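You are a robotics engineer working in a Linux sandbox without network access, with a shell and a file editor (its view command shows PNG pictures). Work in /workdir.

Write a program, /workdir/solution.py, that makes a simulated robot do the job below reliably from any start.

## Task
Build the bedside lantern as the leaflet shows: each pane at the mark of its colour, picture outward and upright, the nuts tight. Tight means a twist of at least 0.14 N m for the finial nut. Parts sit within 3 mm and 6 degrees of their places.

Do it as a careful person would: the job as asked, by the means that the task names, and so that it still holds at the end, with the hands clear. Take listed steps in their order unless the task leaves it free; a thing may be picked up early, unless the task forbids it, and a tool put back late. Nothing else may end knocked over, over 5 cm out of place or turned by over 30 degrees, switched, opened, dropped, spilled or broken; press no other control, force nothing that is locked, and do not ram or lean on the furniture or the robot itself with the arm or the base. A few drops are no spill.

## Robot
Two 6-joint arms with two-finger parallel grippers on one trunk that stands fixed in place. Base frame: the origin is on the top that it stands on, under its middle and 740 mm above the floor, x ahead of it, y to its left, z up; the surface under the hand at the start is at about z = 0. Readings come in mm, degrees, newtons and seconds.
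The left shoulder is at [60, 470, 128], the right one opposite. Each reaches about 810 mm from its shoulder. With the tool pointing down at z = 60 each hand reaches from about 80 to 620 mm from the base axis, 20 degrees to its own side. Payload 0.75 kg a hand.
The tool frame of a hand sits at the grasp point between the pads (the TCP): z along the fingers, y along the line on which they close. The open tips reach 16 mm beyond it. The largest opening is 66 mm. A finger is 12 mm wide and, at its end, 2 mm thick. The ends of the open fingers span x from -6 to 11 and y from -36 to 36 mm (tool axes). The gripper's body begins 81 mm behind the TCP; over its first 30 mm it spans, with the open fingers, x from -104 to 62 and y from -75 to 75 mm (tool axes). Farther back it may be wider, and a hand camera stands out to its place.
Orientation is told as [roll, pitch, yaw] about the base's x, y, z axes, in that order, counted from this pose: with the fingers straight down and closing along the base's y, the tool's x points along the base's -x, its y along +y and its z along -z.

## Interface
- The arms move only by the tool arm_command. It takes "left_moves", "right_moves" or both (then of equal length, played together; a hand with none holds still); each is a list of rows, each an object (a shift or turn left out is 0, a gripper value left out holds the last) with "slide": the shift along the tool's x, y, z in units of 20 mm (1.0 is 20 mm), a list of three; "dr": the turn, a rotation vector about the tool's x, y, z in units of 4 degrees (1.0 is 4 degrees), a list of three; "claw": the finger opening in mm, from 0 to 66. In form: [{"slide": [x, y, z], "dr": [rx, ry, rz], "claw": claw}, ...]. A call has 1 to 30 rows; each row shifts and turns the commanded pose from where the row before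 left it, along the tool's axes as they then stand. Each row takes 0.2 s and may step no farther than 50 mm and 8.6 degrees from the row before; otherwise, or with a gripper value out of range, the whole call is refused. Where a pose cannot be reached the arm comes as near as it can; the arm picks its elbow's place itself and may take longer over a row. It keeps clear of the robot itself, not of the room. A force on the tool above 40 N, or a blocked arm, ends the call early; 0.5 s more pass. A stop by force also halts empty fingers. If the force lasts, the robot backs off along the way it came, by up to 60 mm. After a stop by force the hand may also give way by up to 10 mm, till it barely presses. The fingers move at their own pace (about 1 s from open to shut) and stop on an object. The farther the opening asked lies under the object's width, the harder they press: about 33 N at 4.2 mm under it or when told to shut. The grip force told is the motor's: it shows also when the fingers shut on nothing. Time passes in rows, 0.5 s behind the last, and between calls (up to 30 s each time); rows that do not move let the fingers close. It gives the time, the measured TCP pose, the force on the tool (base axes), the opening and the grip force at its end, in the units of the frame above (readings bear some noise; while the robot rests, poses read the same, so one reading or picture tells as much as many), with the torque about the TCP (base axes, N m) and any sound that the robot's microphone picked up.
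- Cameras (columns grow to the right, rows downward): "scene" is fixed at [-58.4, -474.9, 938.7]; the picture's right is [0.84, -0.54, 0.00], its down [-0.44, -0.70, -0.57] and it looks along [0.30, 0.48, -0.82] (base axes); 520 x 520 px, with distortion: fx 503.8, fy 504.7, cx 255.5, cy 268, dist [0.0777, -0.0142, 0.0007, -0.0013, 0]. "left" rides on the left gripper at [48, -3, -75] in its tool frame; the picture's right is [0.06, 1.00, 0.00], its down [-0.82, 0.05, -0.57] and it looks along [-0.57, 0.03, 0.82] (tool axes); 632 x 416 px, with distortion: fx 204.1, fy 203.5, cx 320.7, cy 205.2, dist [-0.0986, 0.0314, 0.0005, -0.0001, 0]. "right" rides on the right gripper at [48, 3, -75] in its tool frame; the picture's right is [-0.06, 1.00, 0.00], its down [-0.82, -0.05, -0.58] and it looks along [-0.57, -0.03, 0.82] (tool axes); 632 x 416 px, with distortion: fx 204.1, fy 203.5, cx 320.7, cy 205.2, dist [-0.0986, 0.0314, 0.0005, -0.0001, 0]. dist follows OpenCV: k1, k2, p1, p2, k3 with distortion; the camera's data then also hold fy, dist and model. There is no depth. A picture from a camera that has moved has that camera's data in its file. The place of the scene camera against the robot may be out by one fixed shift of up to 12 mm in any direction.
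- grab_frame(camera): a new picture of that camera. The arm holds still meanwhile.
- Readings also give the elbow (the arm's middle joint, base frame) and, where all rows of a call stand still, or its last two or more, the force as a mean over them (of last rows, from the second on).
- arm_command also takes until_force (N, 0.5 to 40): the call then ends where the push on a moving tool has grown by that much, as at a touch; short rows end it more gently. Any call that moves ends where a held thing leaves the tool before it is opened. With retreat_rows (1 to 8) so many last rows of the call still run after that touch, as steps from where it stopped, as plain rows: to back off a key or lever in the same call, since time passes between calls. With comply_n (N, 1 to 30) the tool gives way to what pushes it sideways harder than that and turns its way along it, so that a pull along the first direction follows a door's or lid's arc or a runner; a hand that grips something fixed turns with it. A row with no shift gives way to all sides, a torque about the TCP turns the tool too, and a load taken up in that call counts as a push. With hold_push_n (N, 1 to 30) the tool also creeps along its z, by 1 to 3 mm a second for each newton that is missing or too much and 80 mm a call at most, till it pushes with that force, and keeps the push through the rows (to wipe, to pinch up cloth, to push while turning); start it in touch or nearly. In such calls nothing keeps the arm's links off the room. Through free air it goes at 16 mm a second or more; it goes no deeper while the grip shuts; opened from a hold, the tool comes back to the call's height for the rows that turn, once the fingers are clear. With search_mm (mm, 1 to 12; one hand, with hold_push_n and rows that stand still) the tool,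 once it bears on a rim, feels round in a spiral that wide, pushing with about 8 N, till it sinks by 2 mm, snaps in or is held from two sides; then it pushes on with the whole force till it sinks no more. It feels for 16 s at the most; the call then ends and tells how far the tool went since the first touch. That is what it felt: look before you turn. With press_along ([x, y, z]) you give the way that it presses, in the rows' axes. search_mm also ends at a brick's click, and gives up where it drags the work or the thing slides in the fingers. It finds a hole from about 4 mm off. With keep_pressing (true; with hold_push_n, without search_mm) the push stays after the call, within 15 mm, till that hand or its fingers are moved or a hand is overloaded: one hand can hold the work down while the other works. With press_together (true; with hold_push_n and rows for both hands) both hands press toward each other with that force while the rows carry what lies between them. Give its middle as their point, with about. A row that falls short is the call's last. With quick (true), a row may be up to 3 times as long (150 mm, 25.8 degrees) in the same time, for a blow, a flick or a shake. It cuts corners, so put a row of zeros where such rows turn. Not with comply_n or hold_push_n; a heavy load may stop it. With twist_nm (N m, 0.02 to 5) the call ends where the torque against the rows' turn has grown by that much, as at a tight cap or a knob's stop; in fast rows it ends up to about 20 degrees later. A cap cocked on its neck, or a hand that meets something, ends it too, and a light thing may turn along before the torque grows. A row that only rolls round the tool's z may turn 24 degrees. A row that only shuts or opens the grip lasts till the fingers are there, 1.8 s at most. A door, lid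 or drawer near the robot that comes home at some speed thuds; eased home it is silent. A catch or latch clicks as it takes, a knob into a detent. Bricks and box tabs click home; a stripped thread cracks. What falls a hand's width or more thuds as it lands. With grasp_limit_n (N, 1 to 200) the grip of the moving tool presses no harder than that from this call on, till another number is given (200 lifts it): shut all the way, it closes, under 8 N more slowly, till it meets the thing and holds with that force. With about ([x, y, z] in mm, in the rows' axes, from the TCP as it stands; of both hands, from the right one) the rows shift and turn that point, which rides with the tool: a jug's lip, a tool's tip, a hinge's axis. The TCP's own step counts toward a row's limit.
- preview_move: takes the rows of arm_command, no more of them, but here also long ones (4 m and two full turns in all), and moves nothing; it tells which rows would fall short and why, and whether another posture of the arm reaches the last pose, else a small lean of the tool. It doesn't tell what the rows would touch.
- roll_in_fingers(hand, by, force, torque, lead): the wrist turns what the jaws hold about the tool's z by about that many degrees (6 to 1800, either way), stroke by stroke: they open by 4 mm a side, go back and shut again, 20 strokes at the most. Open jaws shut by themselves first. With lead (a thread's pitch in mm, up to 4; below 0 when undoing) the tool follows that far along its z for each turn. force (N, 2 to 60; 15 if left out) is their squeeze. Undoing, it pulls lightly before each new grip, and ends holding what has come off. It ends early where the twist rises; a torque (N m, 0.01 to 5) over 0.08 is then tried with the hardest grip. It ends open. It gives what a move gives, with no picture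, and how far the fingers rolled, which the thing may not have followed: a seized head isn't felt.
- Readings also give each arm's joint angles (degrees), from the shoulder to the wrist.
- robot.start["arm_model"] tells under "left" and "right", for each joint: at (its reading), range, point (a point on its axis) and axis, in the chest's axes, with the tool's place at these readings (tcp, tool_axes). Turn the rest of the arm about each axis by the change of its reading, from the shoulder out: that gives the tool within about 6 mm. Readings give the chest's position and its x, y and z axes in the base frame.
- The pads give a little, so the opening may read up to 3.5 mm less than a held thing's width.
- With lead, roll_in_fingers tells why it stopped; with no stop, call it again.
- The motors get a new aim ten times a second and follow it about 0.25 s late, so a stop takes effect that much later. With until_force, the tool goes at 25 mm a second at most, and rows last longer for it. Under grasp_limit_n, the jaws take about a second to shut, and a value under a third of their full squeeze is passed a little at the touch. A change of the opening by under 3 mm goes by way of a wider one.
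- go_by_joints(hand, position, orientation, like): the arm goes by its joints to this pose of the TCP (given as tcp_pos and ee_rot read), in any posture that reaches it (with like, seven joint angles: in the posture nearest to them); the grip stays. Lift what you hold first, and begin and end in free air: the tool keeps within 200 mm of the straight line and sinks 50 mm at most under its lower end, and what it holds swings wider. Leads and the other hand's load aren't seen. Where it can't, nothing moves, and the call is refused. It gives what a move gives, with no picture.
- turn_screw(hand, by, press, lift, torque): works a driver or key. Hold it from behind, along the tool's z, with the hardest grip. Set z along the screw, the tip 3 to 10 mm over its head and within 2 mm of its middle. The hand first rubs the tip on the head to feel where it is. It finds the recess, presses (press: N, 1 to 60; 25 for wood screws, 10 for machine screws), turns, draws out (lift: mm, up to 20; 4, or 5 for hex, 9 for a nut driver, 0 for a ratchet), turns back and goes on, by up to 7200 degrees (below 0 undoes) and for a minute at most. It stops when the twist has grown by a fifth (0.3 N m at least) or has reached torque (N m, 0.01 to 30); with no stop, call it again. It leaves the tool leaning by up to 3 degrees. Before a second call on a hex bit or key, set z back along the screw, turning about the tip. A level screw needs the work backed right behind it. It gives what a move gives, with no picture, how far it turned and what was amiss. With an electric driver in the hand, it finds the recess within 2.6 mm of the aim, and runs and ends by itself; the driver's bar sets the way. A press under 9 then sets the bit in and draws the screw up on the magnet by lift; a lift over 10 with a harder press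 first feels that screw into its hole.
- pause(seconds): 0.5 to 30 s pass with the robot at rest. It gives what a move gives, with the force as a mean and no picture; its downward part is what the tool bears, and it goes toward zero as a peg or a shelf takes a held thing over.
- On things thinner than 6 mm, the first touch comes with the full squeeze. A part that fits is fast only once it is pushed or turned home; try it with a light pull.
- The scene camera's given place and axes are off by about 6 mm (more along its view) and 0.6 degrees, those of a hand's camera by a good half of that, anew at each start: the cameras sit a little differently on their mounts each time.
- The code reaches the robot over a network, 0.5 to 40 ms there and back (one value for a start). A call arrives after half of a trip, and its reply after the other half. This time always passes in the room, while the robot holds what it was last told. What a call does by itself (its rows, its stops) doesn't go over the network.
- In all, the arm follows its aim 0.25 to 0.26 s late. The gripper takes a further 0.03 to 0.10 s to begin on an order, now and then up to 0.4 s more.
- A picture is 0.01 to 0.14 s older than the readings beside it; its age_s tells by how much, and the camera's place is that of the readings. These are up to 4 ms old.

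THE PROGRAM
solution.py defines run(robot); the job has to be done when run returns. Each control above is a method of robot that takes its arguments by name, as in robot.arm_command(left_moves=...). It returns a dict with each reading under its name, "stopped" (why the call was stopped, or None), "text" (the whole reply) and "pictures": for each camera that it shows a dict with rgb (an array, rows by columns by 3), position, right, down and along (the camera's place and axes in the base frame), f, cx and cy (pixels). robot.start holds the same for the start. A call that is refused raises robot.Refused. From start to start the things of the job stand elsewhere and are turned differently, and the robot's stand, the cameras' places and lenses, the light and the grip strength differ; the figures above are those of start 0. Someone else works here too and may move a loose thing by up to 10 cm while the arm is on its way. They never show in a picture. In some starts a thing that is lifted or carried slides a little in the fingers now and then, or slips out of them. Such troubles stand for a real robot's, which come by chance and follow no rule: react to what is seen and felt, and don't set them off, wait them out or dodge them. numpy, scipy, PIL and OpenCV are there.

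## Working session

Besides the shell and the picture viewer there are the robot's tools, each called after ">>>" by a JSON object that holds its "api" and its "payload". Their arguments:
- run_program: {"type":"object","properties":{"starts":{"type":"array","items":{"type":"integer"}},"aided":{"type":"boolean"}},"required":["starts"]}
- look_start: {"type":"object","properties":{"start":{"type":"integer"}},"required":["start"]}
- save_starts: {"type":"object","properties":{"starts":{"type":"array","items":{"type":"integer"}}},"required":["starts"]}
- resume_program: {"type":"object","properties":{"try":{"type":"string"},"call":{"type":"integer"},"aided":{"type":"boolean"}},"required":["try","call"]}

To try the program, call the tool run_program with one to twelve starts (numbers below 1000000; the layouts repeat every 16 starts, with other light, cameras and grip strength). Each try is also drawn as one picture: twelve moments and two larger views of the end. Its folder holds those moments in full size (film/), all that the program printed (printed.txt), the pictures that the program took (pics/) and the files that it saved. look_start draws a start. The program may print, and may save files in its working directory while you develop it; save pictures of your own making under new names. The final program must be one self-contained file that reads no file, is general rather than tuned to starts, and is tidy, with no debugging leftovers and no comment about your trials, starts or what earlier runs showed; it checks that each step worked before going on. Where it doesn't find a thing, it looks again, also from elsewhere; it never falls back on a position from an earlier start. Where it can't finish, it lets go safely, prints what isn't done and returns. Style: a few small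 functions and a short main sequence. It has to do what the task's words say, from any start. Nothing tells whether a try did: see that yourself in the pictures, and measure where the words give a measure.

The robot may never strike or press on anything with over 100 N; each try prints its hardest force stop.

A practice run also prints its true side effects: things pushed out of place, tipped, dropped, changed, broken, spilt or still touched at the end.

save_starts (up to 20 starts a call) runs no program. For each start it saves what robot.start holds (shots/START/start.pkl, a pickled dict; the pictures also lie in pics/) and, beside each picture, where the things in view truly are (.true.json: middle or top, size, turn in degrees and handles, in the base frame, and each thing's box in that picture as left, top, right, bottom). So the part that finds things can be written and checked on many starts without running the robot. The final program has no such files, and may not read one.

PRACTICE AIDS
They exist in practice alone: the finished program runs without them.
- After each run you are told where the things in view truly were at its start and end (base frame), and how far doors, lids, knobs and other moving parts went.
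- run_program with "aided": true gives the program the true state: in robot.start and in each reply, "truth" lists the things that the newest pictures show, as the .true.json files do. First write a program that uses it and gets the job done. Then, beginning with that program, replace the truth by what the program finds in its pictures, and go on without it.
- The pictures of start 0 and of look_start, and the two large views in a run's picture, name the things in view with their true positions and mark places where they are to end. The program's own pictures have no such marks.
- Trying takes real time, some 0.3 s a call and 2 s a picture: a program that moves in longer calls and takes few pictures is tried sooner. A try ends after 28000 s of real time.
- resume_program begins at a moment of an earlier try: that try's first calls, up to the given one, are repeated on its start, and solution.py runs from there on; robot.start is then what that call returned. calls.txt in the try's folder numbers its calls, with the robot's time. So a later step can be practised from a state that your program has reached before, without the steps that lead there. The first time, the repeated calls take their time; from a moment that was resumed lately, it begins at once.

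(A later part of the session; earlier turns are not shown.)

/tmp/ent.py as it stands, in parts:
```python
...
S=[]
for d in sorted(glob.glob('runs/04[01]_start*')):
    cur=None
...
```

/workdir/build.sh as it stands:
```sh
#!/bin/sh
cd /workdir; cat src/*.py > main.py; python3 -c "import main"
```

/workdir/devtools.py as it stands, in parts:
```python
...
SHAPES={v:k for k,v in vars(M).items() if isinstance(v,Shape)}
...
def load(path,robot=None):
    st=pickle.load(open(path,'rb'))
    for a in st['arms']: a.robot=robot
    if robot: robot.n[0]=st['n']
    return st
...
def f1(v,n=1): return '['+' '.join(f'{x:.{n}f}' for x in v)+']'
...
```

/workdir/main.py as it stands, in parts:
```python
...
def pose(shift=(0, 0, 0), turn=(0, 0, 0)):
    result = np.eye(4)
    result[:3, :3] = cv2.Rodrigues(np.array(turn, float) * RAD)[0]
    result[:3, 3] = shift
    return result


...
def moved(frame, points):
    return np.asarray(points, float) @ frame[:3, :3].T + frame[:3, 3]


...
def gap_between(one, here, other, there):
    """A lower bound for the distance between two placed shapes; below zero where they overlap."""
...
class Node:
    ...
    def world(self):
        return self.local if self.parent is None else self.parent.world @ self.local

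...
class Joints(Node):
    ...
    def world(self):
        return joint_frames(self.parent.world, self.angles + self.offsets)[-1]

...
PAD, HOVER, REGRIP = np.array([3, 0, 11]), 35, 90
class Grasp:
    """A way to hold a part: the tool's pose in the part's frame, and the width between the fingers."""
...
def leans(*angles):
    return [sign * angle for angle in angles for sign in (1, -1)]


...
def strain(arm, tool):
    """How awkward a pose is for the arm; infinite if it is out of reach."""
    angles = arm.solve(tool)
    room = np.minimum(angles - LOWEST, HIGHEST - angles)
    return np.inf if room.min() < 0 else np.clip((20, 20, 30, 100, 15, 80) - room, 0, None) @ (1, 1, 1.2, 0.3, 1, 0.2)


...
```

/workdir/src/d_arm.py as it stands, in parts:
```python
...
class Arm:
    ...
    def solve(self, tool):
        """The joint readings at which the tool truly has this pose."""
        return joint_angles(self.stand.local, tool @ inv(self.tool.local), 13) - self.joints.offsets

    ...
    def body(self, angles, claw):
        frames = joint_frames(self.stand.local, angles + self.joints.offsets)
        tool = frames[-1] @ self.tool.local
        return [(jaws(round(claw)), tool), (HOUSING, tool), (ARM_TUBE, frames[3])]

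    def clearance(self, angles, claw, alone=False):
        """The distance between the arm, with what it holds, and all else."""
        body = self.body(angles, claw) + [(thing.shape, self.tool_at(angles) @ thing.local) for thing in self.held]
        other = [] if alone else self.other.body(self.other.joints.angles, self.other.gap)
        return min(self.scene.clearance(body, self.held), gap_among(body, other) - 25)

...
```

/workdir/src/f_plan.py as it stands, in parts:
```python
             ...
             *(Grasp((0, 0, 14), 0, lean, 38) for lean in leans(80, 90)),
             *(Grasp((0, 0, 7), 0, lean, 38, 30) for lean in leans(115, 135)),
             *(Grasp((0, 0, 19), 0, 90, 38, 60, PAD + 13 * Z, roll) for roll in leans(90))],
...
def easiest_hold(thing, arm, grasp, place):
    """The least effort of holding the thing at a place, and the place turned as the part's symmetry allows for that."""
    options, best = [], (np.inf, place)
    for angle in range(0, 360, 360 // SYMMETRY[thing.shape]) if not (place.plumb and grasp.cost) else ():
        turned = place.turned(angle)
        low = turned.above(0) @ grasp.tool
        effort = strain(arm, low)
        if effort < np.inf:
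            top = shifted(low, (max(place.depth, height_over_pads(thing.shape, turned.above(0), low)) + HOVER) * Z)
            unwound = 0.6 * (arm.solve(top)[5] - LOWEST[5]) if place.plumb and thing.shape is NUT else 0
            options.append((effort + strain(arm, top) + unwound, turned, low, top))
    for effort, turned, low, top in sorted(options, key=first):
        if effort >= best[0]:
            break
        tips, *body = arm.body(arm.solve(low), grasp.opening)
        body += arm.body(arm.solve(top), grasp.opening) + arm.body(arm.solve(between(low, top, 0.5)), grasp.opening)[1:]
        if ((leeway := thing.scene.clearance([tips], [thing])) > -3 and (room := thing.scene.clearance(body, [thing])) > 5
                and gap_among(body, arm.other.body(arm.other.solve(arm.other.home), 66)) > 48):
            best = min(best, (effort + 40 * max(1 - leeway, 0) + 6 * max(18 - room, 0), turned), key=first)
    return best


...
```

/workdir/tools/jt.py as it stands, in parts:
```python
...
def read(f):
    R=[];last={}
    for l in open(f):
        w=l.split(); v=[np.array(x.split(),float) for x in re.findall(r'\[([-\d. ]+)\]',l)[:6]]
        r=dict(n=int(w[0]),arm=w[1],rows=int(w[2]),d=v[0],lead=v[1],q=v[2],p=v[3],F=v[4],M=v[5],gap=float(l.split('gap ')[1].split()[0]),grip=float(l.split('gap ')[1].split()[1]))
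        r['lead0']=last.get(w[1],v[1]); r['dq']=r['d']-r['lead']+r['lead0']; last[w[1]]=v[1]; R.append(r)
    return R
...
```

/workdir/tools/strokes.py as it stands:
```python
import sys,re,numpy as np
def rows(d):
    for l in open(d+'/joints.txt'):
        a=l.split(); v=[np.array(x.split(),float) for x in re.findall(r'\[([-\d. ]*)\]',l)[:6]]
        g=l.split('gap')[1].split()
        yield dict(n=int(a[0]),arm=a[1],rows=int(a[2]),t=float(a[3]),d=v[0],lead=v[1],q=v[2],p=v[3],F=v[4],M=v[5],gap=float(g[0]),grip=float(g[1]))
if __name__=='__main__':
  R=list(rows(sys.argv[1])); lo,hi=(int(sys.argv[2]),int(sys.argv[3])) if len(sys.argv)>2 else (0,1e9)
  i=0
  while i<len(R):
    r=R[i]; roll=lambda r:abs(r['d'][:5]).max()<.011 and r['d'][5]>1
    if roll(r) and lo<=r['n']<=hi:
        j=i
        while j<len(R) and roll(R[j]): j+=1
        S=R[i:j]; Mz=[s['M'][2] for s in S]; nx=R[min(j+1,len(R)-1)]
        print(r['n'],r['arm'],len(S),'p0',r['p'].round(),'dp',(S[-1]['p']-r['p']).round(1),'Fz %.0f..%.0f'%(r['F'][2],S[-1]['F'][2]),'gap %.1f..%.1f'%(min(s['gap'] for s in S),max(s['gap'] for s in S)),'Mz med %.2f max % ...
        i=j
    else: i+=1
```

```bash
cd /workdir; export OMP_NUM_THREADS=1; cat > /tmp/c12.py <<'EOF'
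import sys; sys.path[:0]=['/workdir','/workdir/tools']
from devtools import *
st=load('runs/041_start108/s00.pkl'); arms=st['arms']; sc=arms[0].scene; c=st['parts'][0]
c.local=pose((57,66,19))@pose(turn=2*Z)@pose(turn=-90*Y)
print(moved(c.world,[(0,0,0),(0,0,38),(0,0,58)]))
def who(body):
    obs=[(t.shape,t.world,t.name) for t in sc.things if t is not c]+[(*f,SHAPES[f[0]]) for f in sc.fixtures]
    return min((round(gap_between(*b,*o[:2])),o[2]) for o in obs for b in body)
res=[]
G=[((h,lean,roll,pz),Grasp((0,0,h),0,lean,38,0,PAD+pz*Z,roll)) for h,pz,roll in ((7,0,0),(7,3,0),(5,3,0),(19,13,90),(19,13,-90)) for lean in ((90,) if roll else leans(70,90,115,135,150,165))]
for arm in arms:
  for key,g in G:
    for ang in range(0,360,15):
        low=c.world@pose(turn=ang*Z)@g.tool
        if low[2,2]>-0.2: continue
        e=strain(arm,low)
        if e<np.inf:
            for op in (54,46):
                tips,*body=arm.body(arm.solve(low),op); res.append((who([tips]),who(body),arm.name,key,ang,op,round(e),f1(arm.solve(low),0)))
for r in sorted(res,key=lambda r:-min(r[0][0],r[1][0]-5))[:25]: print(*r)
EOF
python3 /tmp/c12.py
```

```text
[[57.   66.   19.  ]
 [19.02 64.67 19.  ]
 [-0.96 63.98 19.  ]]
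(2, 'TABLE') (7, 'TABLE') left (7, 70, 0, 3) 225 46 14 [-110 24 124 98 33 -21]
(2, 'TABLE') (7, 'TABLE') left (5, 70, 0, 3) 225 46 15 [-109 24 124 99 33 -21]
(0, 'TABLE') (5, 'TABLE') left (7, 70, 0, 0) 225 46 15 [-109 24 123 99 33 -21]
(-2, 'MAST') (4, 'post') left (5, -90, 0, 3) 15 46 1 [-92 23 106 4 36 -91]
(3, 'MAST') (3, 'post') left (19, 90, -90, 13) 195 54 0 [-95 22 104 6 38 -5]
(3, 'MAST') (3, 'post') left (19, 90, -90, 13) 195 46 0 [-95 22 104 6 38 -5]
(-3, 'TABLE') (7, 'TABLE') left (7, 70, 0, 3) 225 54 14 [-110 24 124 98 33 -21]
(-3, 'TABLE') (7, 'TABLE') left (5, 70, 0, 3) 225 54 15 [-109 24 124 99 33 -21]
(-4, 'MAST') (4, 'post') left (7, -90, 0, 3) 15 46 1 [-92 23 106 5 36 -91]
(-4, 'MAST') (2, 'MAST') left (5, 90, 0, 3) 195 46 0 [-93 23 106 6 35 87]
(-4, 'MAST') (4, 'post') left (5, -90, 0, 3) 15 54 1 [-92 23 106 4 36 -91]
(-4, 'MAST') (4, 'MAST') right (19, 90, 90, 13) 180 54 0 [93 55 48 -4 78 4]
(-4, 'MAST') (4, 'MAST') right (19, 90, 90, 13) 180 46 0 [93 55 48 -4 78 4]
(-5, 'TABLE') (5, 'TABLE') left (7, 70, 0, 0) 225 54 15 [-109 24 123 99 33 -21]
(-5, 'MAST') (4, 'MAST') left (7, -90, 0, 0) 15 46 1 [-92 24 106 5 35 -91]
(-5, 'MAST') (0, 'MAST') left (7, 90, 0, 3) 195 46 0 [-94 23 106 6 35 86]
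(-5, 'MAST') (4, 'post') left (7, -90, 0, 3) 15 54 1 [-92 23 106 5 36 -91]
(-5, 'MAST') (1, 'MAST') left (5, 70, 0, 3) 210 46 3 [-107 23 114 61 33 23]
(-5, 'MAST') (4, 'MAST') right (7, -90, 0, 0) 15 46 53 [92 73 16 -4 106 92]
(-6, 'MAST') (1, 'MAST') left (7, 70, 0, 3) 210 46 3 [-107 24 114 60 34 23]
(-7, 'MAST') (0, 'MAST') left (7, 70, 0, 0) 210 46 3 [-107 24 114 61 33 23]
(-7, 'MAST') (-1, 'MAST') left (7, 90, 0, 0) 195 46 0 [-94 24 106 6 35 86]
(-7, 'MAST') (4, 'MAST') left (7, -90, 0, 0) 15 54 1 [-92 24 106 5 35 -91]
(-7, 'MAST') (1, 'MAST') left (5, 70, 0, 3) 210 54 3 [-107 23 114 61 33 23]
(-7, 'MAST') (2, 'MAST') left (5, 90, 0, 3) 195 54 0 [-93 23 106 6 35 87]
```

```bash
cd /workdir; python3 - <<'EOF'
def sub(f,a,b,n=1):
    s=open(f).read(); assert s.count(a)>=1,(f,a); assert n!=1 or s.count(a)==1,(f,a,s.count(a)); open(f,'w').write(s.replace(a,b))
F='src/f_plan.py'
sub(F,"*(Grasp((0, 0, 7), 0, lean, 38, 30) for lean in leans(115, 135)),","*(Grasp((0, 0, 6), 0, lean, 38, 40, PAD + 3 * Z) for lean in leans(90)),")
sub(F,"thing.scene.clearance(body, [thing])) > 5","thing.scene.clearance(body, [thing])) > -1")
sub(F,"            best = min(best, (effort + 40 * max(1 - leeway, 0) + 6 * max(18 - room, 0), turned), key=first)",
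      "            best = min(best, (effort + np.clip((1 - leeway, 18 - room, 5 - room), 0, None) @ (40, 6, 60), turned), key=first)")
EOF
./build.sh; export OMP_NUM_THREADS=1; (timeout 560 python3 tools/dry.py 12 > /tmp/d12.txt 2>&1 &  timeout 560 python3 tools/dry.py 2 > /tmp/d7.txt 2>&1; wait); cat /tmp/d12.txt /tmp/d7.txt
```

```text
12 cand:l-90/242>[350 57 29]lie(23s) cand:r+40/48>[160 -240 10](8s) cand:r-0/0 site[225 0][0 0] post:l-30/97 post:l-20/25 post:l-10/12 post:l+20/8 yell:l-10/34>[170 0 31] yell:r-10/6 gree:l+10/54 red:l-10/6 blue:l-0/16 fram:r-0/0 nut:r-0/5>[167 0 156](4s) nut:l-0/38 REACH nut:r+20/3>[225 -58 156](4s) nut:r-0/33 nut:r-0/5>[167 0 156](4s) nut:l-0/38 nut:r-0/33 roof:r-15/0 NOWAYlphotos_of[140 153 270][256 46 291]26/-42 | The lantern is built.  1542 calls 1733s cpu 78s
2 cand:r+40/14>[120 -200 1](22s) cand:r-0/5 site[261 15][0 0] post:l-30/94 post:l-20/18 post:l-10/12 post:l-0/15 gree:l-10/18>[206 15 31] gree:r-10/34 blue:l-10/43 yell:l-10/4 red:l-0/16 fram:r-0/0 nut:r-0/52 nut:r-20/0>[203 15 156](5s) nut:l-0/39 nut:r-0/35 nut:r-20/0>[203 15 156](5s) nut:l-0/36 roof:r-15/3 NOWAYlphotos_of[264 190 270][288 64 290]25/-45 | The lantern is built.  1479 calls 1648s cpu 65s
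```

>>> {"api": "run_program", "payload": {"starts": [96,97,103,106,107,108,110,111], "aided": true}}

```text
start 96: the program ran to its end; ended at 1694 s after 1711 calls; force stops 0; side effects: none; picture: runs/043_start96/film.png
truly, at the start (base frame, mm): lantern base middle [273.0, 27.0, 86.0], turned -102.0 degrees; battery candle middle [123.0, -88.0, 29.0], turned -31.0 degrees; corner post middle [225.0, 190.0, 69.0], turned -90.0 degrees; corner post middle [225.0, 256.0, 69.0], turned -90.0 degrees; corner post middle [225.0, 322.0, 69.0], turned -90.0 degrees; corner post middle [225.0, 388.0, 69.0], turned -90.0 degrees; lantern pane middle [443.0, 355.0, 67.0], turned -90.0 degrees; lantern pane middle [325.0, 220.0, 67.0], turned -90.0 degrees; lantern pane middle [323.0, 355.0, 67.0], turned -90.0 degrees; lantern pane middle [443.0, 220.0, 67.0], turned -90.0 degrees; top frame middle [410.0, -155.0, 25.0], turned -90.0 degrees; lantern roof middle [315.0, -412.0, 22.0], turned -30.0 degrees; finial nut middle [210.0, -181.0, 21.0], turned 118.0 degrees; finial nut middle [241.0, -264.0, 21.0], turned 110.0 degrees; finial nut middle [388.0, -286.0, 21.0], turned -164.0 degrees; finial nut middle [456.0, -323.0, 21.0], turned 27.0 degrees
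truly, at the end (base frame, mm): lantern base middle [268.0, 25.0, 86.0], turned -103.0 degrees; corner post middle [309.0, -41.0, 87.0], turned 168.0 degrees; lantern pane middle [256.0, -29.0, 89.0], turned -13.0 degrees; top frame middle [268.0, 25.0, 151.0], turned 167.0 degrees; lantern roof middle [268.0, 25.0, 170.0], turned 76.0 degrees; finial nut middle [334.0, 66.0, 167.0], turned 7.0 degrees; finial nut middle [310.0, -41.0, 167.0], turned -51.0 degrees; finial nut middle [203.0, -17.0, 167.0], turned 55.0 degrees; finial nut middle [227.0, 91.0, 167.0], turned -124.0 degrees; orange t-shirt middle [410.0, 573.0, 22.0], its own corners (two of the hem, then the upper outer ends) [[387.0, 623.0, 3.0], [416.0, 569.0, 2.0], [348.0, 541.0, 1.0], [525.0, 617.0, 2.0]], the middle of its top edge [445.0, 528.0, 2.0], 22% lying open
The lantern is built.

start 97: the program ran to its end; ended at 2743 s after 2446 calls; force stops 0; side effects: none; picture: runs/043_start97/film.png
truly, at the start (base frame, mm): lantern base middle [325.0, 200.0, 86.0], turned -90.0 degrees; battery candle middle [315.0, -246.0, 29.0], turned 33.0 degrees; corner post middle [225.0, 340.0, 69.0], turned -90.0 degrees; corner post middle [225.0, 406.0, 69.0], turned -90.0 degrees; corner post middle [225.0, 472.0, 69.0], turned -90.0 degrees; corner post middle [225.0, 538.0, 69.0], turned -90.0 degrees; lantern pane middle [443.0, 505.0, 67.0], turned -90.0 degrees; lantern pane middle [323.0, 370.0, 67.0], turned -90.0 degrees; lantern pane middle [323.0, 505.0, 67.0], turned -90.0 degrees; lantern pane middle [443.0, 370.0, 67.0], turned -90.0 degrees; top frame middle [410.0, -5.0, 25.0], turned -90.0 degrees; lantern roof middle [103.0, 168.0, 22.0], turned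 -52.0 degrees; finial nut middle [301.0, 30.0, 21.0], turned 74.0 degrees; finial nut middle [353.0, -135.0, 21.0], turned 90.0 degrees; finial nut middle [408.0, -117.0, 21.0], turned 10.0 degrees; finial nut middle [542.0, -50.0, 8.0], turned -76.0 degrees
truly, at the end (base frame, mm): lantern base middle [165.0, 180.0, 84.0], turned -101.0 degrees; corner post middle [209.0, 116.0, 88.0], turned -102.0 degrees; corner post middle [101.0, 137.0, 79.0], turned -101.0 degrees; corner post middle [121.0, 245.0, 81.0], turned -101.0 degrees; lantern pane middle [110.0, 191.0, 82.0], turned -101.0 degrees; lantern pane middle [154.0, 126.0, 85.0], turned -11.0 degrees; top frame middle [160.0, 181.0, 148.0], turned 169.0 degrees; lantern roof middle [159.0, 181.0, 167.0], turned 79.0 degrees; finial nut middle [202.0, 116.0, 168.0], turned -78.0 degrees; finial nut middle [94.0, 137.0, 159.0], turned 143.0 degrees; finial nut middle [223.0, 224.0, 169.0], turned -123.0 degrees; finial nut middle [116.0, 245.0, 161.0], turned 57.0 degrees; lantern project board middle [345.0, 201.0, 11.0], turned -90.0 degrees
Trying again: the nut is not where it was.
Trying again: the nut is not between the fingers.
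Trying again: the hand does not get down to the nut.
Trying again: the nut does not come free.
Trying again: the nut does not come free.
Trying again: the left arm finds no clear way.
Trying again: the left arm finds no clear way.
Trying again: the left arm finds no clear way.
Trying again: the left arm finds no clear way.
Trying again: the left arm finds no clear way.
Trying again: the roof is not between the fingers.
The lantern is built.

start 103: the program ran to its end; ended at 2383 s after 2485 calls; force stops 0; side effects: none; picture: runs/043_start103/film.png
truly, at the start (base frame, mm): lantern base middle [244.0, -11.0, 86.0], turned -78.0 degrees; battery candle middle [305.0, -451.0, 29.0], turned -153.0 degrees; corner post middle [125.0, 140.0, 69.0], turned -90.0 degrees; corner post middle [125.0, 206.0, 69.0], turned -90.0 degrees; corner post middle [125.0, 272.0, 69.0], turned -90.0 degrees; corner post middle [125.0, 338.0, 69.0], turned -90.0 degrees; lantern pane middle [343.0, 305.0, 67.0], turned -90.0 degrees; lantern pane middle [225.0, 170.0, 67.0], turned -90.0 degrees; lantern pane middle [223.0, 305.0, 67.0], turned -90.0 degrees; lantern pane middle [343.0, 170.0, 67.0], turned -90.0 degrees; top frame middle [310.0, -205.0, 25.0], turned -90.0 degrees; lantern roof middle [18.0, -128.0, 22.0], turned -159.0 degrees; finial nut middle [149.0, -351.0, 21.0], turned 11.0 degrees; finial nut middle [254.0, -372.0, 21.0], turned -67.0 degrees; finial nut middle [311.0, -335.0, 21.0], turned 90.0 degrees; finial nut middle [506.0, -262.0, 12.0], turned 16.0 degrees
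truly, at the end (base frame, mm): lantern base middle [181.0, 1.0, 86.0], turned -47.0 degrees; corner post middle [259.0, -1.0, 87.0], turned -137.0 degrees; corner post middle [178.0, -77.0, 87.0], turned -138.0 degrees; corner post middle [103.0, 4.0, 87.0], turned 133.0 degrees; lantern pane middle [141.0, -37.0, 89.0], turned -47.0 degrees; lantern pane middle [219.0, -38.0, 89.0], turned 43.0 degrees; top frame middle [180.0, 2.0, 151.0], turned -137.0 degrees; lantern roof middle [180.0, 3.0, 170.0], turned 133.0 degrees; finial nut middle [259.0, -2.0, 167.0], turned 101.0 degrees; finial nut middle [178.0, -77.0, 167.0], turned 139.0 degrees; finial nut middle [103.0, 3.0, 167.0], turned -29.0 degrees; finial nut middle [183.0, 79.0, 167.0], turned -52.0 degrees; orange t-shirt middle [310.0, 523.0, 22.0], its own corners (two of the hem, then the upper outer ends) [[286.0, 574.0, 3.0], [316.0, 519.0, 2.0], [248.0, 491.0, 1.0], [425.0, 567.0, 2.0]], the middle of its top edge [345.0, 478.0, 2.0], 22% lying open; lantern project board middle [245.0, -1.0, 11.0], turned -90.0 degrees; teal shorts middle [63.0, 705.0, 18.0], its own corners (two of the hem, then the upper outer ends) [[8.0, 714.0, 1.0], [104.0, 721.0, 1.0], [178.0, 713.0, 2.0], [108.0, 679.0, 1.0]], the middle of its top edge [182.0, 652.0, 6.0], 41% lying open
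Trying again: the base is not where it was.
Trying again: the nut is not between the fingers.
The lantern is built.

start 106: the program ran to its end; ended at 2044 s after 2142 calls; force stops 0; side effects: none; picture: runs/043_start106/film.png
truly, at the start (base frame, mm): lantern base middle [381.0, -13.0, 86.0], turned 72.0 degrees; battery candle middle [154.0, -48.0, 33.0], turned 116.0 degrees; corner post middle [225.0, 140.0, 69.0], turned -90.0 degrees; corner post middle [225.0, 206.0, 69.0], turned -90.0 degrees; corner post middle [225.0, 272.0, 69.0], turned -90.0 degrees; corner post middle [225.0, 338.0, 69.0], turned -90.0 degrees; lantern pane middle [443.0, 305.0, 67.0], turned -90.0 degrees; lantern pane middle [325.0, 170.0, 67.0], turned -90.0 degrees; lantern pane middle [323.0, 305.0, 67.0], turned -90.0 degrees; lantern pane middle [443.0, 170.0, 67.0], turned -90.0 degrees; top frame middle [410.0, -205.0, 25.0], turned -90.0 degrees; lantern roof middle [205.0, -317.0, 31.0], turned 150.0 degrees; finial nut middle [335.0, -331.0, 21.0], turned 67.0 degrees; finial nut middle [379.0, -380.0, 21.0], turned -180.0 degrees; finial nut middle [482.0, -336.0, 21.0], turned 45.0 degrees; finial nut middle [498.0, -384.0, 21.0], turned -85.0 degrees
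truly, at the end (base frame, mm): lantern base middle [264.0, -6.0, 86.0], turned 68.0 degrees; corner post middle [294.0, -78.0, 87.0], turned -113.0 degrees; corner post middle [192.0, -36.0, 87.0], turned 158.0 degrees; lantern pane middle [243.0, -57.0, 89.0], turned -23.0 degrees; top frame middle [264.0, -6.0, 151.0], turned 158.0 degrees; lantern roof middle [264.0, -5.0, 170.0], turned 68.0 degrees; finial nut middle [336.0, 24.0, 167.0], turned -134.0 degrees; finial nut middle [294.0, -78.0, 167.0], turned 25.0 degrees; finial nut middle [193.0, -36.0, 167.0], turned -96.0 degrees; finial nut middle [235.0, 66.0, 167.0], turned -147.0 degrees; orange t-shirt middle [410.0, 524.0, 22.0], its own corners (two of the hem, then the upper outer ends) [[386.0, 574.0, 3.0], [416.0, 519.0, 2.0], [348.0, 491.0, 1.0], [525.0, 567.0, 2.0]], the middle of its top edge [445.0, 478.0, 2.0], 22% lying open; teal shorts middle [163.0, 705.0, 18.0], its own corners (two of the hem, then the upper outer ends) [[108.0, 714.0, 1.0], [204.0, 721.0, 1.0], [278.0, 713.0, 2.0], [208.0, 679.0, 1.0]], the middle of its top edge [282.0, 652.0, 6.0], 41% lying open
Trying again: the roof is not seated.
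Stopped: the roof is not to be found. Not done: roof.

start 107: the program ran to its end; ended at 2621 s after 2739 calls; force stops 0; side effects: none; picture: runs/043_start107/film.png
truly, at the start (base frame, mm): lantern base middle [325.0, 0.0, 86.0], turned -90.0 degrees; battery candle middle [464.0, 73.0, 38.0], turned 148.0 degrees; corner post middle [225.0, 140.0, 69.0], turned -90.0 degrees; corner post middle [225.0, 206.0, 69.0], turned -90.0 degrees; corner post middle [225.0, 272.0, 69.0], turned -90.0 degrees; corner post middle [225.0, 338.0, 69.0], turned -90.0 degrees; lantern pane middle [443.0, 305.0, 67.0], turned -90.0 degrees; lantern pane middle [323.0, 170.0, 67.0], turned -90.0 degrees; lantern pane middle [323.0, 305.0, 67.0], turned -90.0 degrees; lantern pane middle [443.0, 170.0, 67.0], turned -90.0 degrees; top frame middle [410.0, -205.0, 25.0], turned -90.0 degrees; lantern roof middle [115.0, -74.0, 22.0], turned -7.0 degrees; finial nut middle [250.0, -321.0, 21.0], turned -82.0 degrees; finial nut middle [323.0, -374.0, 21.0], turned 23.0 degrees; finial nut middle [364.0, -346.0, 21.0], turned 179.0 degrees; finial nut middle [450.0, -364.0, 21.0], turned -139.0 degrees
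truly, at the end (base frame, mm): lantern base middle [269.0, 41.0, 86.0], turned -88.0 degrees; corner post middle [325.0, -13.0, 87.0], turned -88.0 degrees; corner post middle [215.0, -16.0, 87.0], turned -178.0 degrees; corner post middle [212.0, 94.0, 87.0], turned -90.0 degrees; lantern pane middle [213.0, 39.0, 89.0], turned -88.0 degrees; lantern pane middle [270.0, -15.0, 89.0], turned 2.0 degrees; top frame middle [269.0, 41.0, 151.0], turned -179.0 degrees; lantern roof middle [270.0, 41.0, 170.0], turned -179.0 degrees; finial nut middle [325.0, -12.0, 167.0], turned 63.0 degrees; finial nut middle [212.0, 94.0, 167.0], turned 59.0 degrees; finial nut middle [322.0, 98.0, 167.0], turned -149.0 degrees; finial nut middle [215.0, -16.0, 167.0], turned 61.0 degrees; orange t-shirt middle [410.0, 524.0, 22.0], its own corners (two of the hem, then the upper outer ends) [[386.0, 574.0, 3.0], [416.0, 519.0, 2.0], [348.0, 491.0, 1.0], [525.0, 567.0, 2.0]], the middle of its top edge [445.0, 478.0, 2.0], 22% lying open; teal shorts middle [163.0, 705.0, 18.0], its own corners (two of the hem, then the upper outer ends) [[108.0, 714.0, 1.0], [204.0, 721.0, 1.0], [278.0, 713.0, 2.0], [208.0, 679.0, 1.0]], the middle of its top edge [282.0, 652.0, 6.0], 41% lying open
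Trying again: the base is not where it was.
Trying again: the base is not where it was.
Trying again: the nut does not go in.
Trying again: the nut is not between the fingers.
The lantern is built.

start 108: the program ran to its end; ended at 1962 s after 1960 calls; force stops 0; side effects: none; picture: runs/043_start108/film.png
truly, at the start (base frame, mm): lantern base middle [225.0, 0.0, 86.0], turned -90.0 degrees; battery candle middle [28.0, 65.0, 19.0], turned 92.0 degrees; corner post middle [125.0, 140.0, 69.0], turned -90.0 degrees; corner post middle [125.0, 206.0, 69.0], turned -90.0 degrees; corner post middle [125.0, 272.0, 69.0], turned -90.0 degrees; corner post middle [125.0, 338.0, 69.0], turned -90.0 degrees; lantern pane middle [343.0, 305.0, 67.0], turned -90.0 degrees; lantern pane middle [223.0, 170.0, 67.0], turned -90.0 degrees; lantern pane middle [223.0, 305.0, 67.0], turned -90.0 degrees; lantern pane middle [343.0, 170.0, 67.0], turned -90.0 degrees; top frame middle [310.0, -205.0, 25.0], turned -90.0 degrees; lantern roof middle [512.0, -374.0, 22.0], turned 154.0 degrees; finial nut middle [192.0, -375.0, 21.0], turned 10.0 degrees; finial nut middle [259.0, -314.0, 21.0], turned -45.0 degrees; finial nut middle [353.0, -340.0, 21.0], turned 169.0 degrees; finial nut middle [437.0, -286.0, 12.0], turned -140.0 degrees
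truly, at the end (base frame, mm): lantern base middle [224.0, 2.0, 86.0], turned -87.0 degrees; corner post middle [281.0, -51.0, 87.0], turned -178.0 degrees; lantern pane middle [226.0, -53.0, 89.0], turned 3.0 degrees; top frame middle [224.0, 3.0, 151.0], turned -177.0 degrees; lantern roof middle [224.0, 3.0, 170.0], turned -177.0 degrees; finial nut middle [282.0, -51.0, 167.0], turned 161.0 degrees; finial nut middle [277.0, 59.0, 167.0], turned -26.0 degrees; finial nut middle [172.0, -56.0, 167.0], turned 20.0 degrees; finial nut middle [167.0, 54.0, 167.0], turned -122.0 degrees; orange t-shirt middle [310.0, 523.0, 22.0], its own corners (two of the hem, then the upper outer ends) [[287.0, 573.0, 3.0], [316.0, 519.0, 2.0], [248.0, 491.0, 1.0], [425.0, 567.0, 2.0]], the middle of its top edge [345.0, 478.0, 2.0], 22% lying open
Trying again: the nut is not where it was.
The lantern is built.

start 110: the program ran to its end; ended at 2030 s after 2115 calls; force stops 0; side effects: none; picture: runs/043_start110/film.png
truly, at the start (base frame, mm): lantern base middle [202.0, 0.0, 86.0], turned 152.0 degrees; battery candle middle [483.0, 54.0, 38.0], turned -8.0 degrees; corner post middle [225.0, 140.0, 69.0], turned -90.0 degrees; corner post middle [225.0, 206.0, 69.0], turned -90.0 degrees; corner post middle [225.0, 272.0, 69.0], turned -90.0 degrees; corner post middle [225.0, 338.0, 69.0], turned -90.0 degrees; lantern pane middle [443.0, 305.0, 67.0], turned -90.0 degrees; lantern pane middle [325.0, 170.0, 67.0], turned -90.0 degrees; lantern pane middle [323.0, 305.0, 67.0], turned -90.0 degrees; lantern pane middle [443.0, 170.0, 67.0], turned -90.0 degrees; top frame middle [410.0, -205.0, 25.0], turned -90.0 degrees; lantern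 roof middle [182.0, -294.0, 31.0], turned 101.0 degrees; finial nut middle [273.0, -303.0, 21.0], turned -149.0 degrees; finial nut middle [375.0, -370.0, 21.0], turned 171.0 degrees; finial nut middle [424.0, -327.0, 21.0], turned 110.0 degrees; finial nut middle [460.0, -384.0, 21.0], turned -178.0 degrees
truly, at the end (base frame, mm): lantern base middle [249.0, -4.0, 86.0], turned 162.0 degrees; corner post middle [283.0, -74.0, 87.0], turned -108.0 degrees; corner post middle [179.0, -39.0, 87.0], turned 162.0 degrees; corner post middle [318.0, 31.0, 87.0], turned -108.0 degrees; lantern pane middle [266.0, 48.0, 89.0], turned 162.0 degrees; lantern pane middle [197.0, 13.0, 89.0], turned -108.0 degrees; lantern pane middle [232.0, -57.0, 89.0], turned -19.0 degrees; top frame middle [248.0, -5.0, 151.0], turned 162.0 degrees; lantern roof middle [248.0, -4.0, 170.0], turned -18.0 degrees; finial nut middle [318.0, 31.0, 167.0], turned -117.0 degrees; finial nut middle [284.0, -74.0, 167.0], turned 10.0 degrees; finial nut middle [179.0, -39.0, 167.0], turned -26.0 degrees; finial nut middle [213.0, 65.0, 167.0], turned 60.0 degrees; orange t-shirt middle [410.0, 523.0, 22.0], its own corners (two of the hem, then the upper outer ends) [[387.0, 573.0, 3.0], [416.0, 519.0, 2.0], [348.0, 491.0, 1.0], [525.0, 567.0, 2.0]], the middle of its top edge [445.0, 478.0, 2.0], 22% lying open; teal shorts middle [164.0, 705.0, 18.0], its own corners (two of the hem, then the upper outer ends) [[108.0, 714.0, 1.0], [205.0, 721.0, 1.0], [278.0, 713.0, 2.0], [208.0, 679.0, 1.0]], the middle of its top edge [282.0, 652.0, 6.0], 41% lying open
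Trying again: the roof is not seated.
Stopped: the roof is not to be found. Not done: roof.

start 111: the program ran to its end; ended at 1889 s after 1914 calls; force stops 0; side effects: none; picture: runs/043_start111/film.png
truly, at the start (base frame, mm): lantern base middle [194.0, 8.0, 85.0], turned -65.0 degrees; battery candle middle [364.0, -2.0, 38.0], turned 96.0 degrees; corner post middle [225.0, 140.0, 69.0], turned -90.0 degrees; corner post middle [225.0, 206.0, 69.0], turned -90.0 degrees; corner post middle [225.0, 272.0, 69.0], turned -90.0 degrees; corner post middle [225.0, 338.0, 69.0], turned -90.0 degrees; lantern pane middle [443.0, 305.0, 67.0], turned -90.0 degrees; lantern pane middle [325.0, 170.0, 67.0], turned -90.0 degrees; lantern pane middle [323.0, 305.0, 67.0], turned -90.0 degrees; lantern pane middle [443.0, 170.0, 67.0], turned -90.0 degrees; top frame middle [410.0, -205.0, 25.0], turned -90.0 degrees; lantern roof middle [420.0, -429.0, 27.0], turned 159.0 degrees; finial nut middle [273.0, -352.0, 21.0], turned 178.0 degrees; finial nut middle [312.0, -389.0, 21.0], turned -42.0 degrees; finial nut middle [384.0, -317.0, 21.0], turned 110.0 degrees; finial nut middle [500.0, -375.0, 21.0], turned 159.0 degrees
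truly, at the end (base frame, mm): lantern base middle [240.0, -8.0, 86.0], turned -88.0 degrees; corner post middle [297.0, -62.0, 87.0], turned -88.0 degrees; corner post middle [187.0, -65.0, 87.0], turned -178.0 degrees; corner post middle [293.0, 49.0, 87.0], turned -177.0 degrees; corner post middle [183.0, 45.0, 87.0], turned -90.0 degrees; lantern pane middle [184.0, -10.0, 89.0], turned -88.0 degrees; lantern pane middle [241.0, -63.0, 89.0], turned 2.0 degrees; lantern pane middle [238.0, 47.0, 89.0], turned -178.0 degrees; top frame middle [240.0, -8.0, 151.0], turned -177.0 degrees; lantern roof middle [240.0, -8.0, 170.0], turned -88.0 degrees; finial nut middle [293.0, 49.0, 167.0], turned 50.0 degrees; finial nut middle [297.0, -61.0, 167.0], turned 140.0 degrees; finial nut middle [183.0, 45.0, 167.0], turned 131.0 degrees; finial nut middle [187.0, -65.0, 167.0], turned -12.0 degrees; orange t-shirt middle [410.0, 524.0, 22.0], its own corners (two of the hem, then the upper outer ends) [[386.0, 574.0, 3.0], [416.0, 519.0, 2.0], [348.0, 491.0, 1.0], [525.0, 567.0, 2.0]], the middle of its top edge [445.0, 478.0, 2.0], 22% lying open; teal shorts middle [163.0, 705.0, 18.0], its own corners (two of the hem, then the upper outer ends) [[108.0, 714.0, 1.0], [204.0, 721.0, 1.0], [278.0, 713.0, 2.0], [208.0, 679.0, 1.0]], the middle of its top edge [282.0, 652.0, 6.0], 41% lying open
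Trying again: the right arm was stopped on its way.
The lantern is built.
```

```bash
cd /workdir
sed -i 's/runs\/04\[01\]_start/runs\/043_start/' /tmp/ent.py; python3 /tmp/ent.py; for s in 96 97 103 106 107 108 110 111; do echo $s $(grep -h "NOTIN" runs/043_start$s/log.txt | awk '{print $3}' | sort | uniq -c | tr '\n' ' ') thread-false $(grep -c "THREAD False" runs/043_start$s/log.txt); done; python3 /tmp/var.py 043 | tr -d "'(),"
```

```text
60 first-try 0.717948717948718 retry 0.5714285714285714 21
across <0.3:17/19 <0.6:4/5 <1:11/13 <1.5:5/10 <9:3/13
along <0.3:6/8 <0.6:9/10 <1:8/12 <1.5:9/11 <9:8/19
yaw <0.15:27/38 <0.3:8/15 <0.5:5/7 <9:0/0
swing <0.2:15/22 <0.4:15/24 <0.8:9/12 <9:1/2
both small 11.0 12
96 2 blue 1 candle thread-false 0
97 thread-false 1
103 7 blue 10 red 3 yellow thread-false 0
106 1 blue 2 green 1 post 2 red 1 yellow thread-false 0
107 2 red thread-false 11
108 1 blue 2 green 1 yellow thread-false 0
110 1 yellow thread-false 0
111 2 green 1 nut thread-false 0
103 1642 23 0 r grip 23 strokes 6 drift 5 mm -2 deg Fz 6 zmin 175.8 OK 6 3 7 4 20 21 25 gap 18.5 18.2 18.2 18.2
103 1834 23 0 r grip 23 strokes 6 drift 8 mm 2 deg Fz 7 zmin 173.9 OK 4 8 12 15 20 20 26 gap 18.2 18.2 18.2 18.2
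103 2097 23 0 l grip 23 strokes 3 drift 0 mm 0 deg Fz 8 zmin 174.6 FAIL 3 4 4 1 gap 17.8 18.2 18.2 17.8
103 2168 23 0 l grip 23 strokes 3 drift 0 mm 0 deg Fz 8 zmin 174.8 OK 0 1 14 12 18 24 25 gap 18.2 18.2 18.2 18.5
103 2273 23 0 r grip 23 strokes 6 drift 1 mm -0 deg Fz 9 zmin 175.1 OK 1 4 7 9 20 19 26 gap 18.2 18.2 18.5 18.8
106 1147 24 0 l grip 24 strokes 6 drift 4 mm 1 deg Fz 7 zmin 173.8 OK 6 16 23 18 18 23 23 gap 18.1 18.4 18.6 18.9
106 1373 24 0 r grip 24 strokes 6 drift 7 mm -4 deg Fz 8 zmin 174.1 OK 1 4 7 9 15 25 25 gap 17.8 17.8 17.8 17.8
106 1618 24 0 r grip 24 strokes 6 drift 2 mm 1 deg Fz 8 zmin 176.4 OK 11 12 17 18 22 15 22 gap 18.1 18.4 18.6 18.9
106 1884 24 0 l grip 24 strokes 6 drift 1 mm -0 deg Fz 8 zmin 175.0 OK 4 8 15 24 18 22 15 gap 18.1 18.4 18.6 18.9
107 1042 24 0 r grip 24 strokes 7 drift 10 mm -3 deg Fz 8 zmin 173.3 OK 14 7 3 4 21 24 29 gap 18.0 17.7 17.7 17.7
107 1337 24 0 l grip 24 strokes 7 drift 8 mm 3 deg Fz 8 zmin 172.7 OK 8 4 8 6 20 22 22 gap 18.4 18.4 18.7 19.0
107 1693 24 0 l grip 24 strokes 6 drift 1 mm -0 deg Fz 7 zmin 172.5 OK 3 7 16 13 20 22 24 gap 18.4 18.4 18.4 18.4
107 2384 24 0 r grip 24 strokes 7 drift 2 mm 0 deg Fz 7 zmin 174.7 FAIL 20 22 13 9 6 7 1 gap 18.0 17.3 17.0 0.0
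107 2638 24 0 l grip 24 strokes 1 drift 0 mm 0 deg Fz 8 zmin 171.3 OK 21 3 16 14 14 31 23 gap 18.4 17.7 17.7 17.0
108 1054 29 0 r grip 29 strokes 6 drift 3 mm -1 deg Fz 11 zmin 174.4 OK 3 8 10 19 19 26 26 gap 18.1 18.1 18.2 18.2
108 1317 29 0 l grip 29 strokes 6 drift 5 mm 2 deg Fz 12 zmin 174.2 OK 2 6 6 12 18 22 26 gap 18.1 18.1 18.1 18.1
108 1562 29 0 l grip 29 strokes 6 drift 5 mm -2 deg Fz 9 zmin 174.1 OK 10 12 13 16 20 23 26 gap 18.1 18.1 18.1 18.1
108 1748 29 0 r grip 29 strokes 6 drift 0 mm -0 deg Fz 10 zmin 175.0 OK 4 9 15 14 21 24 30 gap 18.1 18.1 18.1 18.1
110 1025 33 0 l grip 33 strokes 6 drift 4 mm 1 deg Fz 12 zmin 173.9 OK 2 5 9 11 17 24 27 gap 18.1 18.1 18.1 18.1
110 1310 33 0 r grip 33 strokes 6 drift 5 mm -2 deg Fz 13 zmin 173.5 OK 4 4 7 8 17 23 28 gap 17.8 17.8 17.8 17.8
110 1544 34 0 r grip 33 strokes 7 drift 3 mm 1 deg Fz 11 zmin 173.6 OK 5 8 9 15 19 25 29 gap 18.1 18.1 18.1 18.1
110 1831 33 0 l grip 33 strokes 6 drift 0 mm 0 deg Fz 14 zmin 174.2 OK 0 -1 13 16 20 21 29 gap 18.1 18.1 18.1 18.1
111 1009 26 0 l grip 26 strokes 6 drift 12 mm 4 deg Fz 8 zmin 174.2 OK 2 9 10 22 22 19 29 gap 18.1 18.1 18.1 18.2
111 1198 26 0 r grip 26 strokes 7 drift 1 mm -0 deg Fz 8 zmin 173.5 OK 6 11 20 24 25 27 23 gap 18.2 18.5 18.6 18.8
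111 1531 26 0 l grip 26 strokes 6 drift 5 mm -2 deg Fz 9 zmin 174.6 OK 5 6 7 11 18 20 28 gap 18.2 18.2 18.2 18.2
111 1729 26 0 r grip 26 strokes 6 drift 1 mm 0 deg Fz 7 zmin 175.1 OK 3 5 9 19 18 26 28 gap 18.2 18.2 18.1 18.2
96 808 22 0 r grip 22 strokes 6 drift 6 mm -3 deg Fz 4 zmin 174.4 OK 4 8 9 17 21 23 22 gap 18.2 18.4 18.4 18.4
96 1047 21 0 l grip 22 strokes 6 drift 5 mm 2 deg Fz 7 zmin 172.9 OK 0 8 13 16 20 22 29 gap 17.7 17.7 17.7 17.7
96 1260 22 0 r grip 22 strokes 6 drift 4 mm 1 deg Fz 5 zmin 175.3 OK 4 4 13 15 20 25 24 gap 18.2 18.4 18.4 18.4
96 1519 22 0 l grip 22 strokes 6 drift 2 mm -2 deg Fz 9 zmin 174.9 OK 2 2 4 5 20 23 25 gap 18.4 18.2 18.4 18.4
97 862 21 0 l grip 21 strokes 7 drift 25 mm 2 deg Fz 6 zmin 173.0 OK 8 7 5 8 20 23 16 gap 18.5 18.3 18.6 18.9
97 1153 21 0 l grip 21 strokes 7 drift 28 mm -11 deg Fz 4 zmin 174.3 FAIL 20 15 10 3 12 -1 10 gap 18.5 18.1 17.5 17.1
97 1539 21 0 l grip 21 strokes 7 drift 7 mm 4 deg Fz 6 zmin 172.1 OK 2 9 6 22 19 21 19 gap 17.9 18.3 18.7 18.9
97 1940 20 0 l grip 21 strokes 7 drift 24 mm -22 deg Fz 6 zmin 164.2 OK 5 19 13 22 23 19 13 gap 17.9 18.8 18.8 19.0
23 0 19 mean [0.87 0.27] med [0.36 0.2 ] p90 [1.9 0.6]
24 0 43 mean [1.04 0.41] med [0.41 0.2 ] p90 [2.9 1.1]
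29 0 20 mean [0.75 0.36] med [0.55 0.3 ] p90 [1.8 0.8]
33 0 15 mean [0.68 0.24] med [0.5 0.1] p90 [1.2 0.4]
34 0 6 mean [0.6  0.27] med [0.33 0.2 ] p90 [1.2 0.5]
26 0 21 mean [1.12 0.36] med [0.58 0.1 ] p90 [3.5 1.5]
22 0 15 mean [0.93 0.44] med [0.45 0.2 ] p90 [2.6 1.1]
21 0 23 mean [2.88 0.87] med [2.51 0.6 ] p90 [5.2 2.1]
20 0 6 mean [4.19 3.67] med [3.41 3.2 ] p90 [7.  6.6]
```

```bash
cd /workdir; for s in 106 110; do grep -A40 "DONE roof" runs/043_start$s/log.txt | grep -v "look . *$" | head -14 | cut -c1-170; grep -B7 "DONE roof" runs/043_start$s/log.txt | head -7 | cut -c1-170; echo; done; grep -B3 -A8 STOPPED runs/043_start111/log.txt | cut -c1-170 | head -30
```

```text
2064 DONE roof t 1905.6 cpu 151 base [262.2 -5.4 10.2 0.1 0.2 157.8]
saved s15 at call 2064
2070  track r 0.71 [-0.3 -0.0 0.0 -0.0 0.1 -0.0] tilt 0.2
2070  track r 0.74 [-0.0 -0.0 -0.0 -0.0 -0.0 0.0] tilt 0.1
2070  track r 0.75 [0.0 -0.1 0.0 -0.0 0.0 -0.0] tilt 0.1
2070  look r roof:1.00/0.1
2070  look r roof:0.99/0.2
2070 INSPECT roof True [332.0 -62.0 3.4] tilt 0 true[264 -5 170]y68.0t0 d[-68 57 145]
2076 INSPECT roof False [332.0 -62.0 3.4] tilt 0 true[264 -5 170]y68.0t0 d[-68 57 145]
2128 INSPECT roof False [477.0 547.0 0.0] tilt 0 true[264 -5 170]y68.0t0 d[-213 -552 148]
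2134 INSPECT roof False [369.0 580.0 0.0] tilt 0 true[264 -5 170]y68.0t0 d[-105 -585 148]
2140 INSPECT roof False [405.0 463.0 0.0] tilt 0 true[264 -5 170]y68.0t0 d[-141 -468 148]
END 2142 cpu 165
2058  look l top frame:0.86/0.1 roof:0.64/0.1 post:0.63/0.1 post:0.98/0.1 post:0.59/0.1 nut:0.84/0.1 nut:0.97/0.1 nut:0.84/0.1 nut:0.86/0.1
2060  look r roof:0.58/0.3
2060  look l roof:0.68/0.1
2060 CHECK_HOLD r t 1914.9 gap 13.0 [263.0 -3.1 194.4] [0.5 -0.0 -1.4 -0.7 0.3 -0.1] true[264 -5 170]y68.0t0 d[2 -1 -1]
2060 INSERTED roof depth 6 at [0.3 -0.8 -0.9] [-0.3 -0.3 -0.0] true[264 -5 170]y68.0t0 d[2 -1 -1]
2060 SET_DOWN r t 1914.9 gap 13.0 [263.0 -3.1 194.4] [0.5 -0.0 -1.4 -0.7 0.3 -0.1] true[264 -5 170]y68.0t0 d[2 -1 -1]
2064 RELEASE r t 1920.2 gap 27.8 [262.9 -4.6 238.4] [0.0 0.0 140.0 0.0 0.0 180.0] true[264 -5 170]y68.0t0 d[2 0 -2]

2036 DONE roof t 1883.7 cpu 140 base [244.0 -3.3 9.8 -0.6 -0.0 -107.8]
saved s15 at call 2036
2043  track r 0.73 [-0.1 -0.1 -0.1 -0.0 0.1 0.0] tilt 0.4
2043  track r 0.77 [-0.2 0.0 0.0 0.0 0.1 -0.0] tilt 0.4
2043  track r 0.81 [0.0 0.0 -0.0 -0.0 -0.0 0.0] tilt 0.4
2043  look r roof:1.00/0.4
2043  look r roof:0.99/0.0
2043 INSPECT roof True [315.2 -59.5 10.2] tilt 0 true[248 -4 170]y-18.0t0 d[-67 55 138]
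2049 INSPECT roof False [315.2 -59.5 10.2] tilt 0 true[248 -4 170]y-18.0t0 d[-67 55 138]
2101 INSPECT roof False [363.0 580.0 0.0] tilt 0 true[248 -4 170]y-18.0t0 d[-115 -584 148]
2107 INSPECT roof False [471.0 550.0 0.0] tilt 0 true[248 -4 170]y-18.0t0 d[-223 -554 148]
2113 INSPECT roof False [405.0 478.0 0.0] tilt 0 true[248 -4 170]y-18.0t0 d[-157 -482 148]
END 2115 cpu 155
2030  look l top frame:0.97/0.1 roof:0.51/0.2 post:0.55/0.2 post:1.00/0.2 nut:0.86/0.1 nut:0.90/0.1 nut:0.96/0.1 nut:0.76/0.1
2032  look r roof:0.78/0.8
2032  look l roof:0.70/0.2
2032 CHECK_HOLD r t 1897.4 gap 12.9 [248.8 -6.1 194.4] [0.1 0.1 0.7 0.1 0.2 0.0] true[248 -4 170]y-18.0t0 d[3 -2 -1]
2032 INSERTED roof depth 6 at [-0.2 -0.6 -0.9] [-0.0 -0.3 -0.1] true[248 -4 170]y-18.0t0 d[3 -2 -1]
2032 SET_DOWN r t 1897.4 gap 12.9 [248.8 -6.1 194.4] [0.1 0.1 0.7 0.1 0.2 0.0] true[248 -4 170]y-18.0t0 d[3 -2 -1]
2036 RELEASE r t 1902.4 gap 27.8 [248.8 -6.4 233.9] [0.0 0.0 140.0 0.0 0.0 0.0] true[248 -4 170]y-18.0t0 d[3 -2 -2]

894  look r nut:0.77/0.9
894  look l
894 CHECK_HOLD r t 826.4 gap 18.5 [274.0 -350.6 59.0] [-0.3 0.0 0.3 -0.3 -0.7 0.0] true[275 -352 51]y178.0t0 d[1 -2 -1]
895 STOPPED right stopped in row 7 (right hand): the held thing left the tool; the commanded pose is now the measured one
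895 MISHAP in set_down the right arm was stopped on its way
899 RELEASE r t 833.5 gap 36.0 [300.6 -256.1 184.3] [273.8 -351.1 11.0 -0.1 -0.1 61.3] true[275 -352 51]y178.0t0 d[1 -1 28]
899 BACK_OFF r t 833.5 gap 36.0 [300.6 -256.1 184.3] [273.8 -351.1 11.0 -0.1 -0.1 61.3] true[275 -352 51]y178.0t0 d[1 -1 28]
900   go_by_joints right None clock 834.2
906  look r base:0.92/1.3
906  look r base:0.87/1.4
906  look r base:0.83/0.7
906 INSPECT base True [234.1 -17.2 8.9] tilt 0 true[235 -19 86]y-91.0t0 d[1 -2 0]
```

```bash
cd /workdir; grep -n "PLAN\|DONE\|NOTIN\|INSERTED" runs/043_start103/log.txt | grep -i pane | cut -d: -f2- | sed 's/true.*//' | cut -c1-120 | head -34
```

```text
430 PLAN yellow pane [229 171 9] left lean -10.0 effort [26, 18] to [165 -4 31] STOP 1.7 s
472 NOTIN yellow pane depth 116 at [-0.5 -4.2 112.8] [-1.8 -0.2 -0.1] 
506 NOTIN yellow pane depth 116 at [-1.3 -6.1 112.5] [-2.3 0.5 -0.1] 
536 NOTIN yellow pane depth 116 at [0.3 -3.1 112.4] [-2.5 0.1 0.1] 
585 INSERTED yellow pane depth 116 at [1.3 0.2 -0.1] [1.3 -0.6 0.2] 
589 PLAN yellow pane [163 -8 32] right lean -10.0 effort [4, 0] to [230 -47 32] last 0.6 s
652 INSERTED yellow pane depth 116 at [-0.0 -0.1 0.2] [-0.6 -0.7 -0.3] 
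656 DONE yellow pane t 612.1 cpu 62 base [216.2 5.4 9.6 -0.3 -0.2 14.9]
656 PLAN green pane [228 307 9] left lean -10.0 effort [22, 15] to [269 20 32] last 0.7 s
721 INSERTED green pane depth 116 at [0.8 0.9 0.7] [1.6 0.1 -0.1] 
725 DONE green pane t 704.3 cpu 68 base [216.5 5.2 10.0 -0.2 -0.2 14.5]
725 PLAN red pane [349 307 9] left lean -10.0 effort [0, 11] to [163 -9 32] last 0.5 s
803 NOTIN red pane depth 16 at [4.5 -3.4 9.4] [-0.2 0.5 0.0] 
834 NOTIN red pane depth 16 at [3.0 1.9 11.0] [-1.1 -0.5 0.0] 
871 NOTIN red pane depth 16 at [5.0 -1.6 9.7] [-0.2 0.3 0.2] 
899 NOTIN red pane depth 16 at [7.3 7.8 12.3] [-3.8 1.7 0.1] 
933 NOTIN red pane depth 16 at [0.9 -1.7 13.1] [-2.0 -0.9 0.6] 
965 NOTIN red pane depth 16 at [0.6 -3.0 11.0] [-0.1 -0.4 -0.1] 
988 NOTIN red pane depth 16 at [0.4 -1.9 12.1] [-0.7 -1.1 1.1] 
1022 NOTIN red pane depth 16 at [-1.3 0.9 4.5] [-2.8 -1.7 0.6] 
1061 NOTIN red pane depth 16 at [1.4 -3.5 5.2] [0.3 -1.3 0.7] 
1094 NOTIN red pane depth 16 at [6.7 5.5 2.6] [-3.7 -1.1 0.8] 
1146 INSERTED red pane depth 116 at [0.1 -0.7 0.6] [-0.4 0.4 -0.2] 
1163 PLAN red pane [161 -23 34] right lean -10.0 effort [0, 0] to [161 -22 31] last 0.6 s
1228 INSERTED red pane depth 116 at [-0.3 2.0 0.2] [-0.2 -0.9 -0.2] 
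1232 DONE red pane t 1070.8 cpu 102 base [212.8 -2.8 9.0 -0.1 -0.0 20.4]
1232 PLAN blue pane [348 171 9] left lean -0.0 effort [0, 5] to [194 49 31] last 0.8 s
1279 NOTIN blue pane depth 116 at [0.5 -2.5 99.7] [-2.2 -2.2 0.0] 
1313 NOTIN blue pane depth 116 at [1.2 -4.9 119.4] [-0.9 1.6 0.3] 
1338 NOTIN blue pane depth 116 at [-4.9 2.5 112.2] [9.3 -1.7 1.1] 
1363 NOTIN blue pane depth 116 at [2.3 -3.7 118.1] [-0.3 0.8 -0.2] 
1390 NOTIN blue pane depth 116 at [-2.9 -1.8 113.9] [5.5 -0.0 0.6] 
1413 NOTIN blue pane depth 116 at [2.1 -2.1 118.2] [-0.3 -0.5 -0.3] 
1445 NOTIN blue pane depth 116 at [-2.9 2.3 113.2] [5.9 -0.7 0.5] 
```

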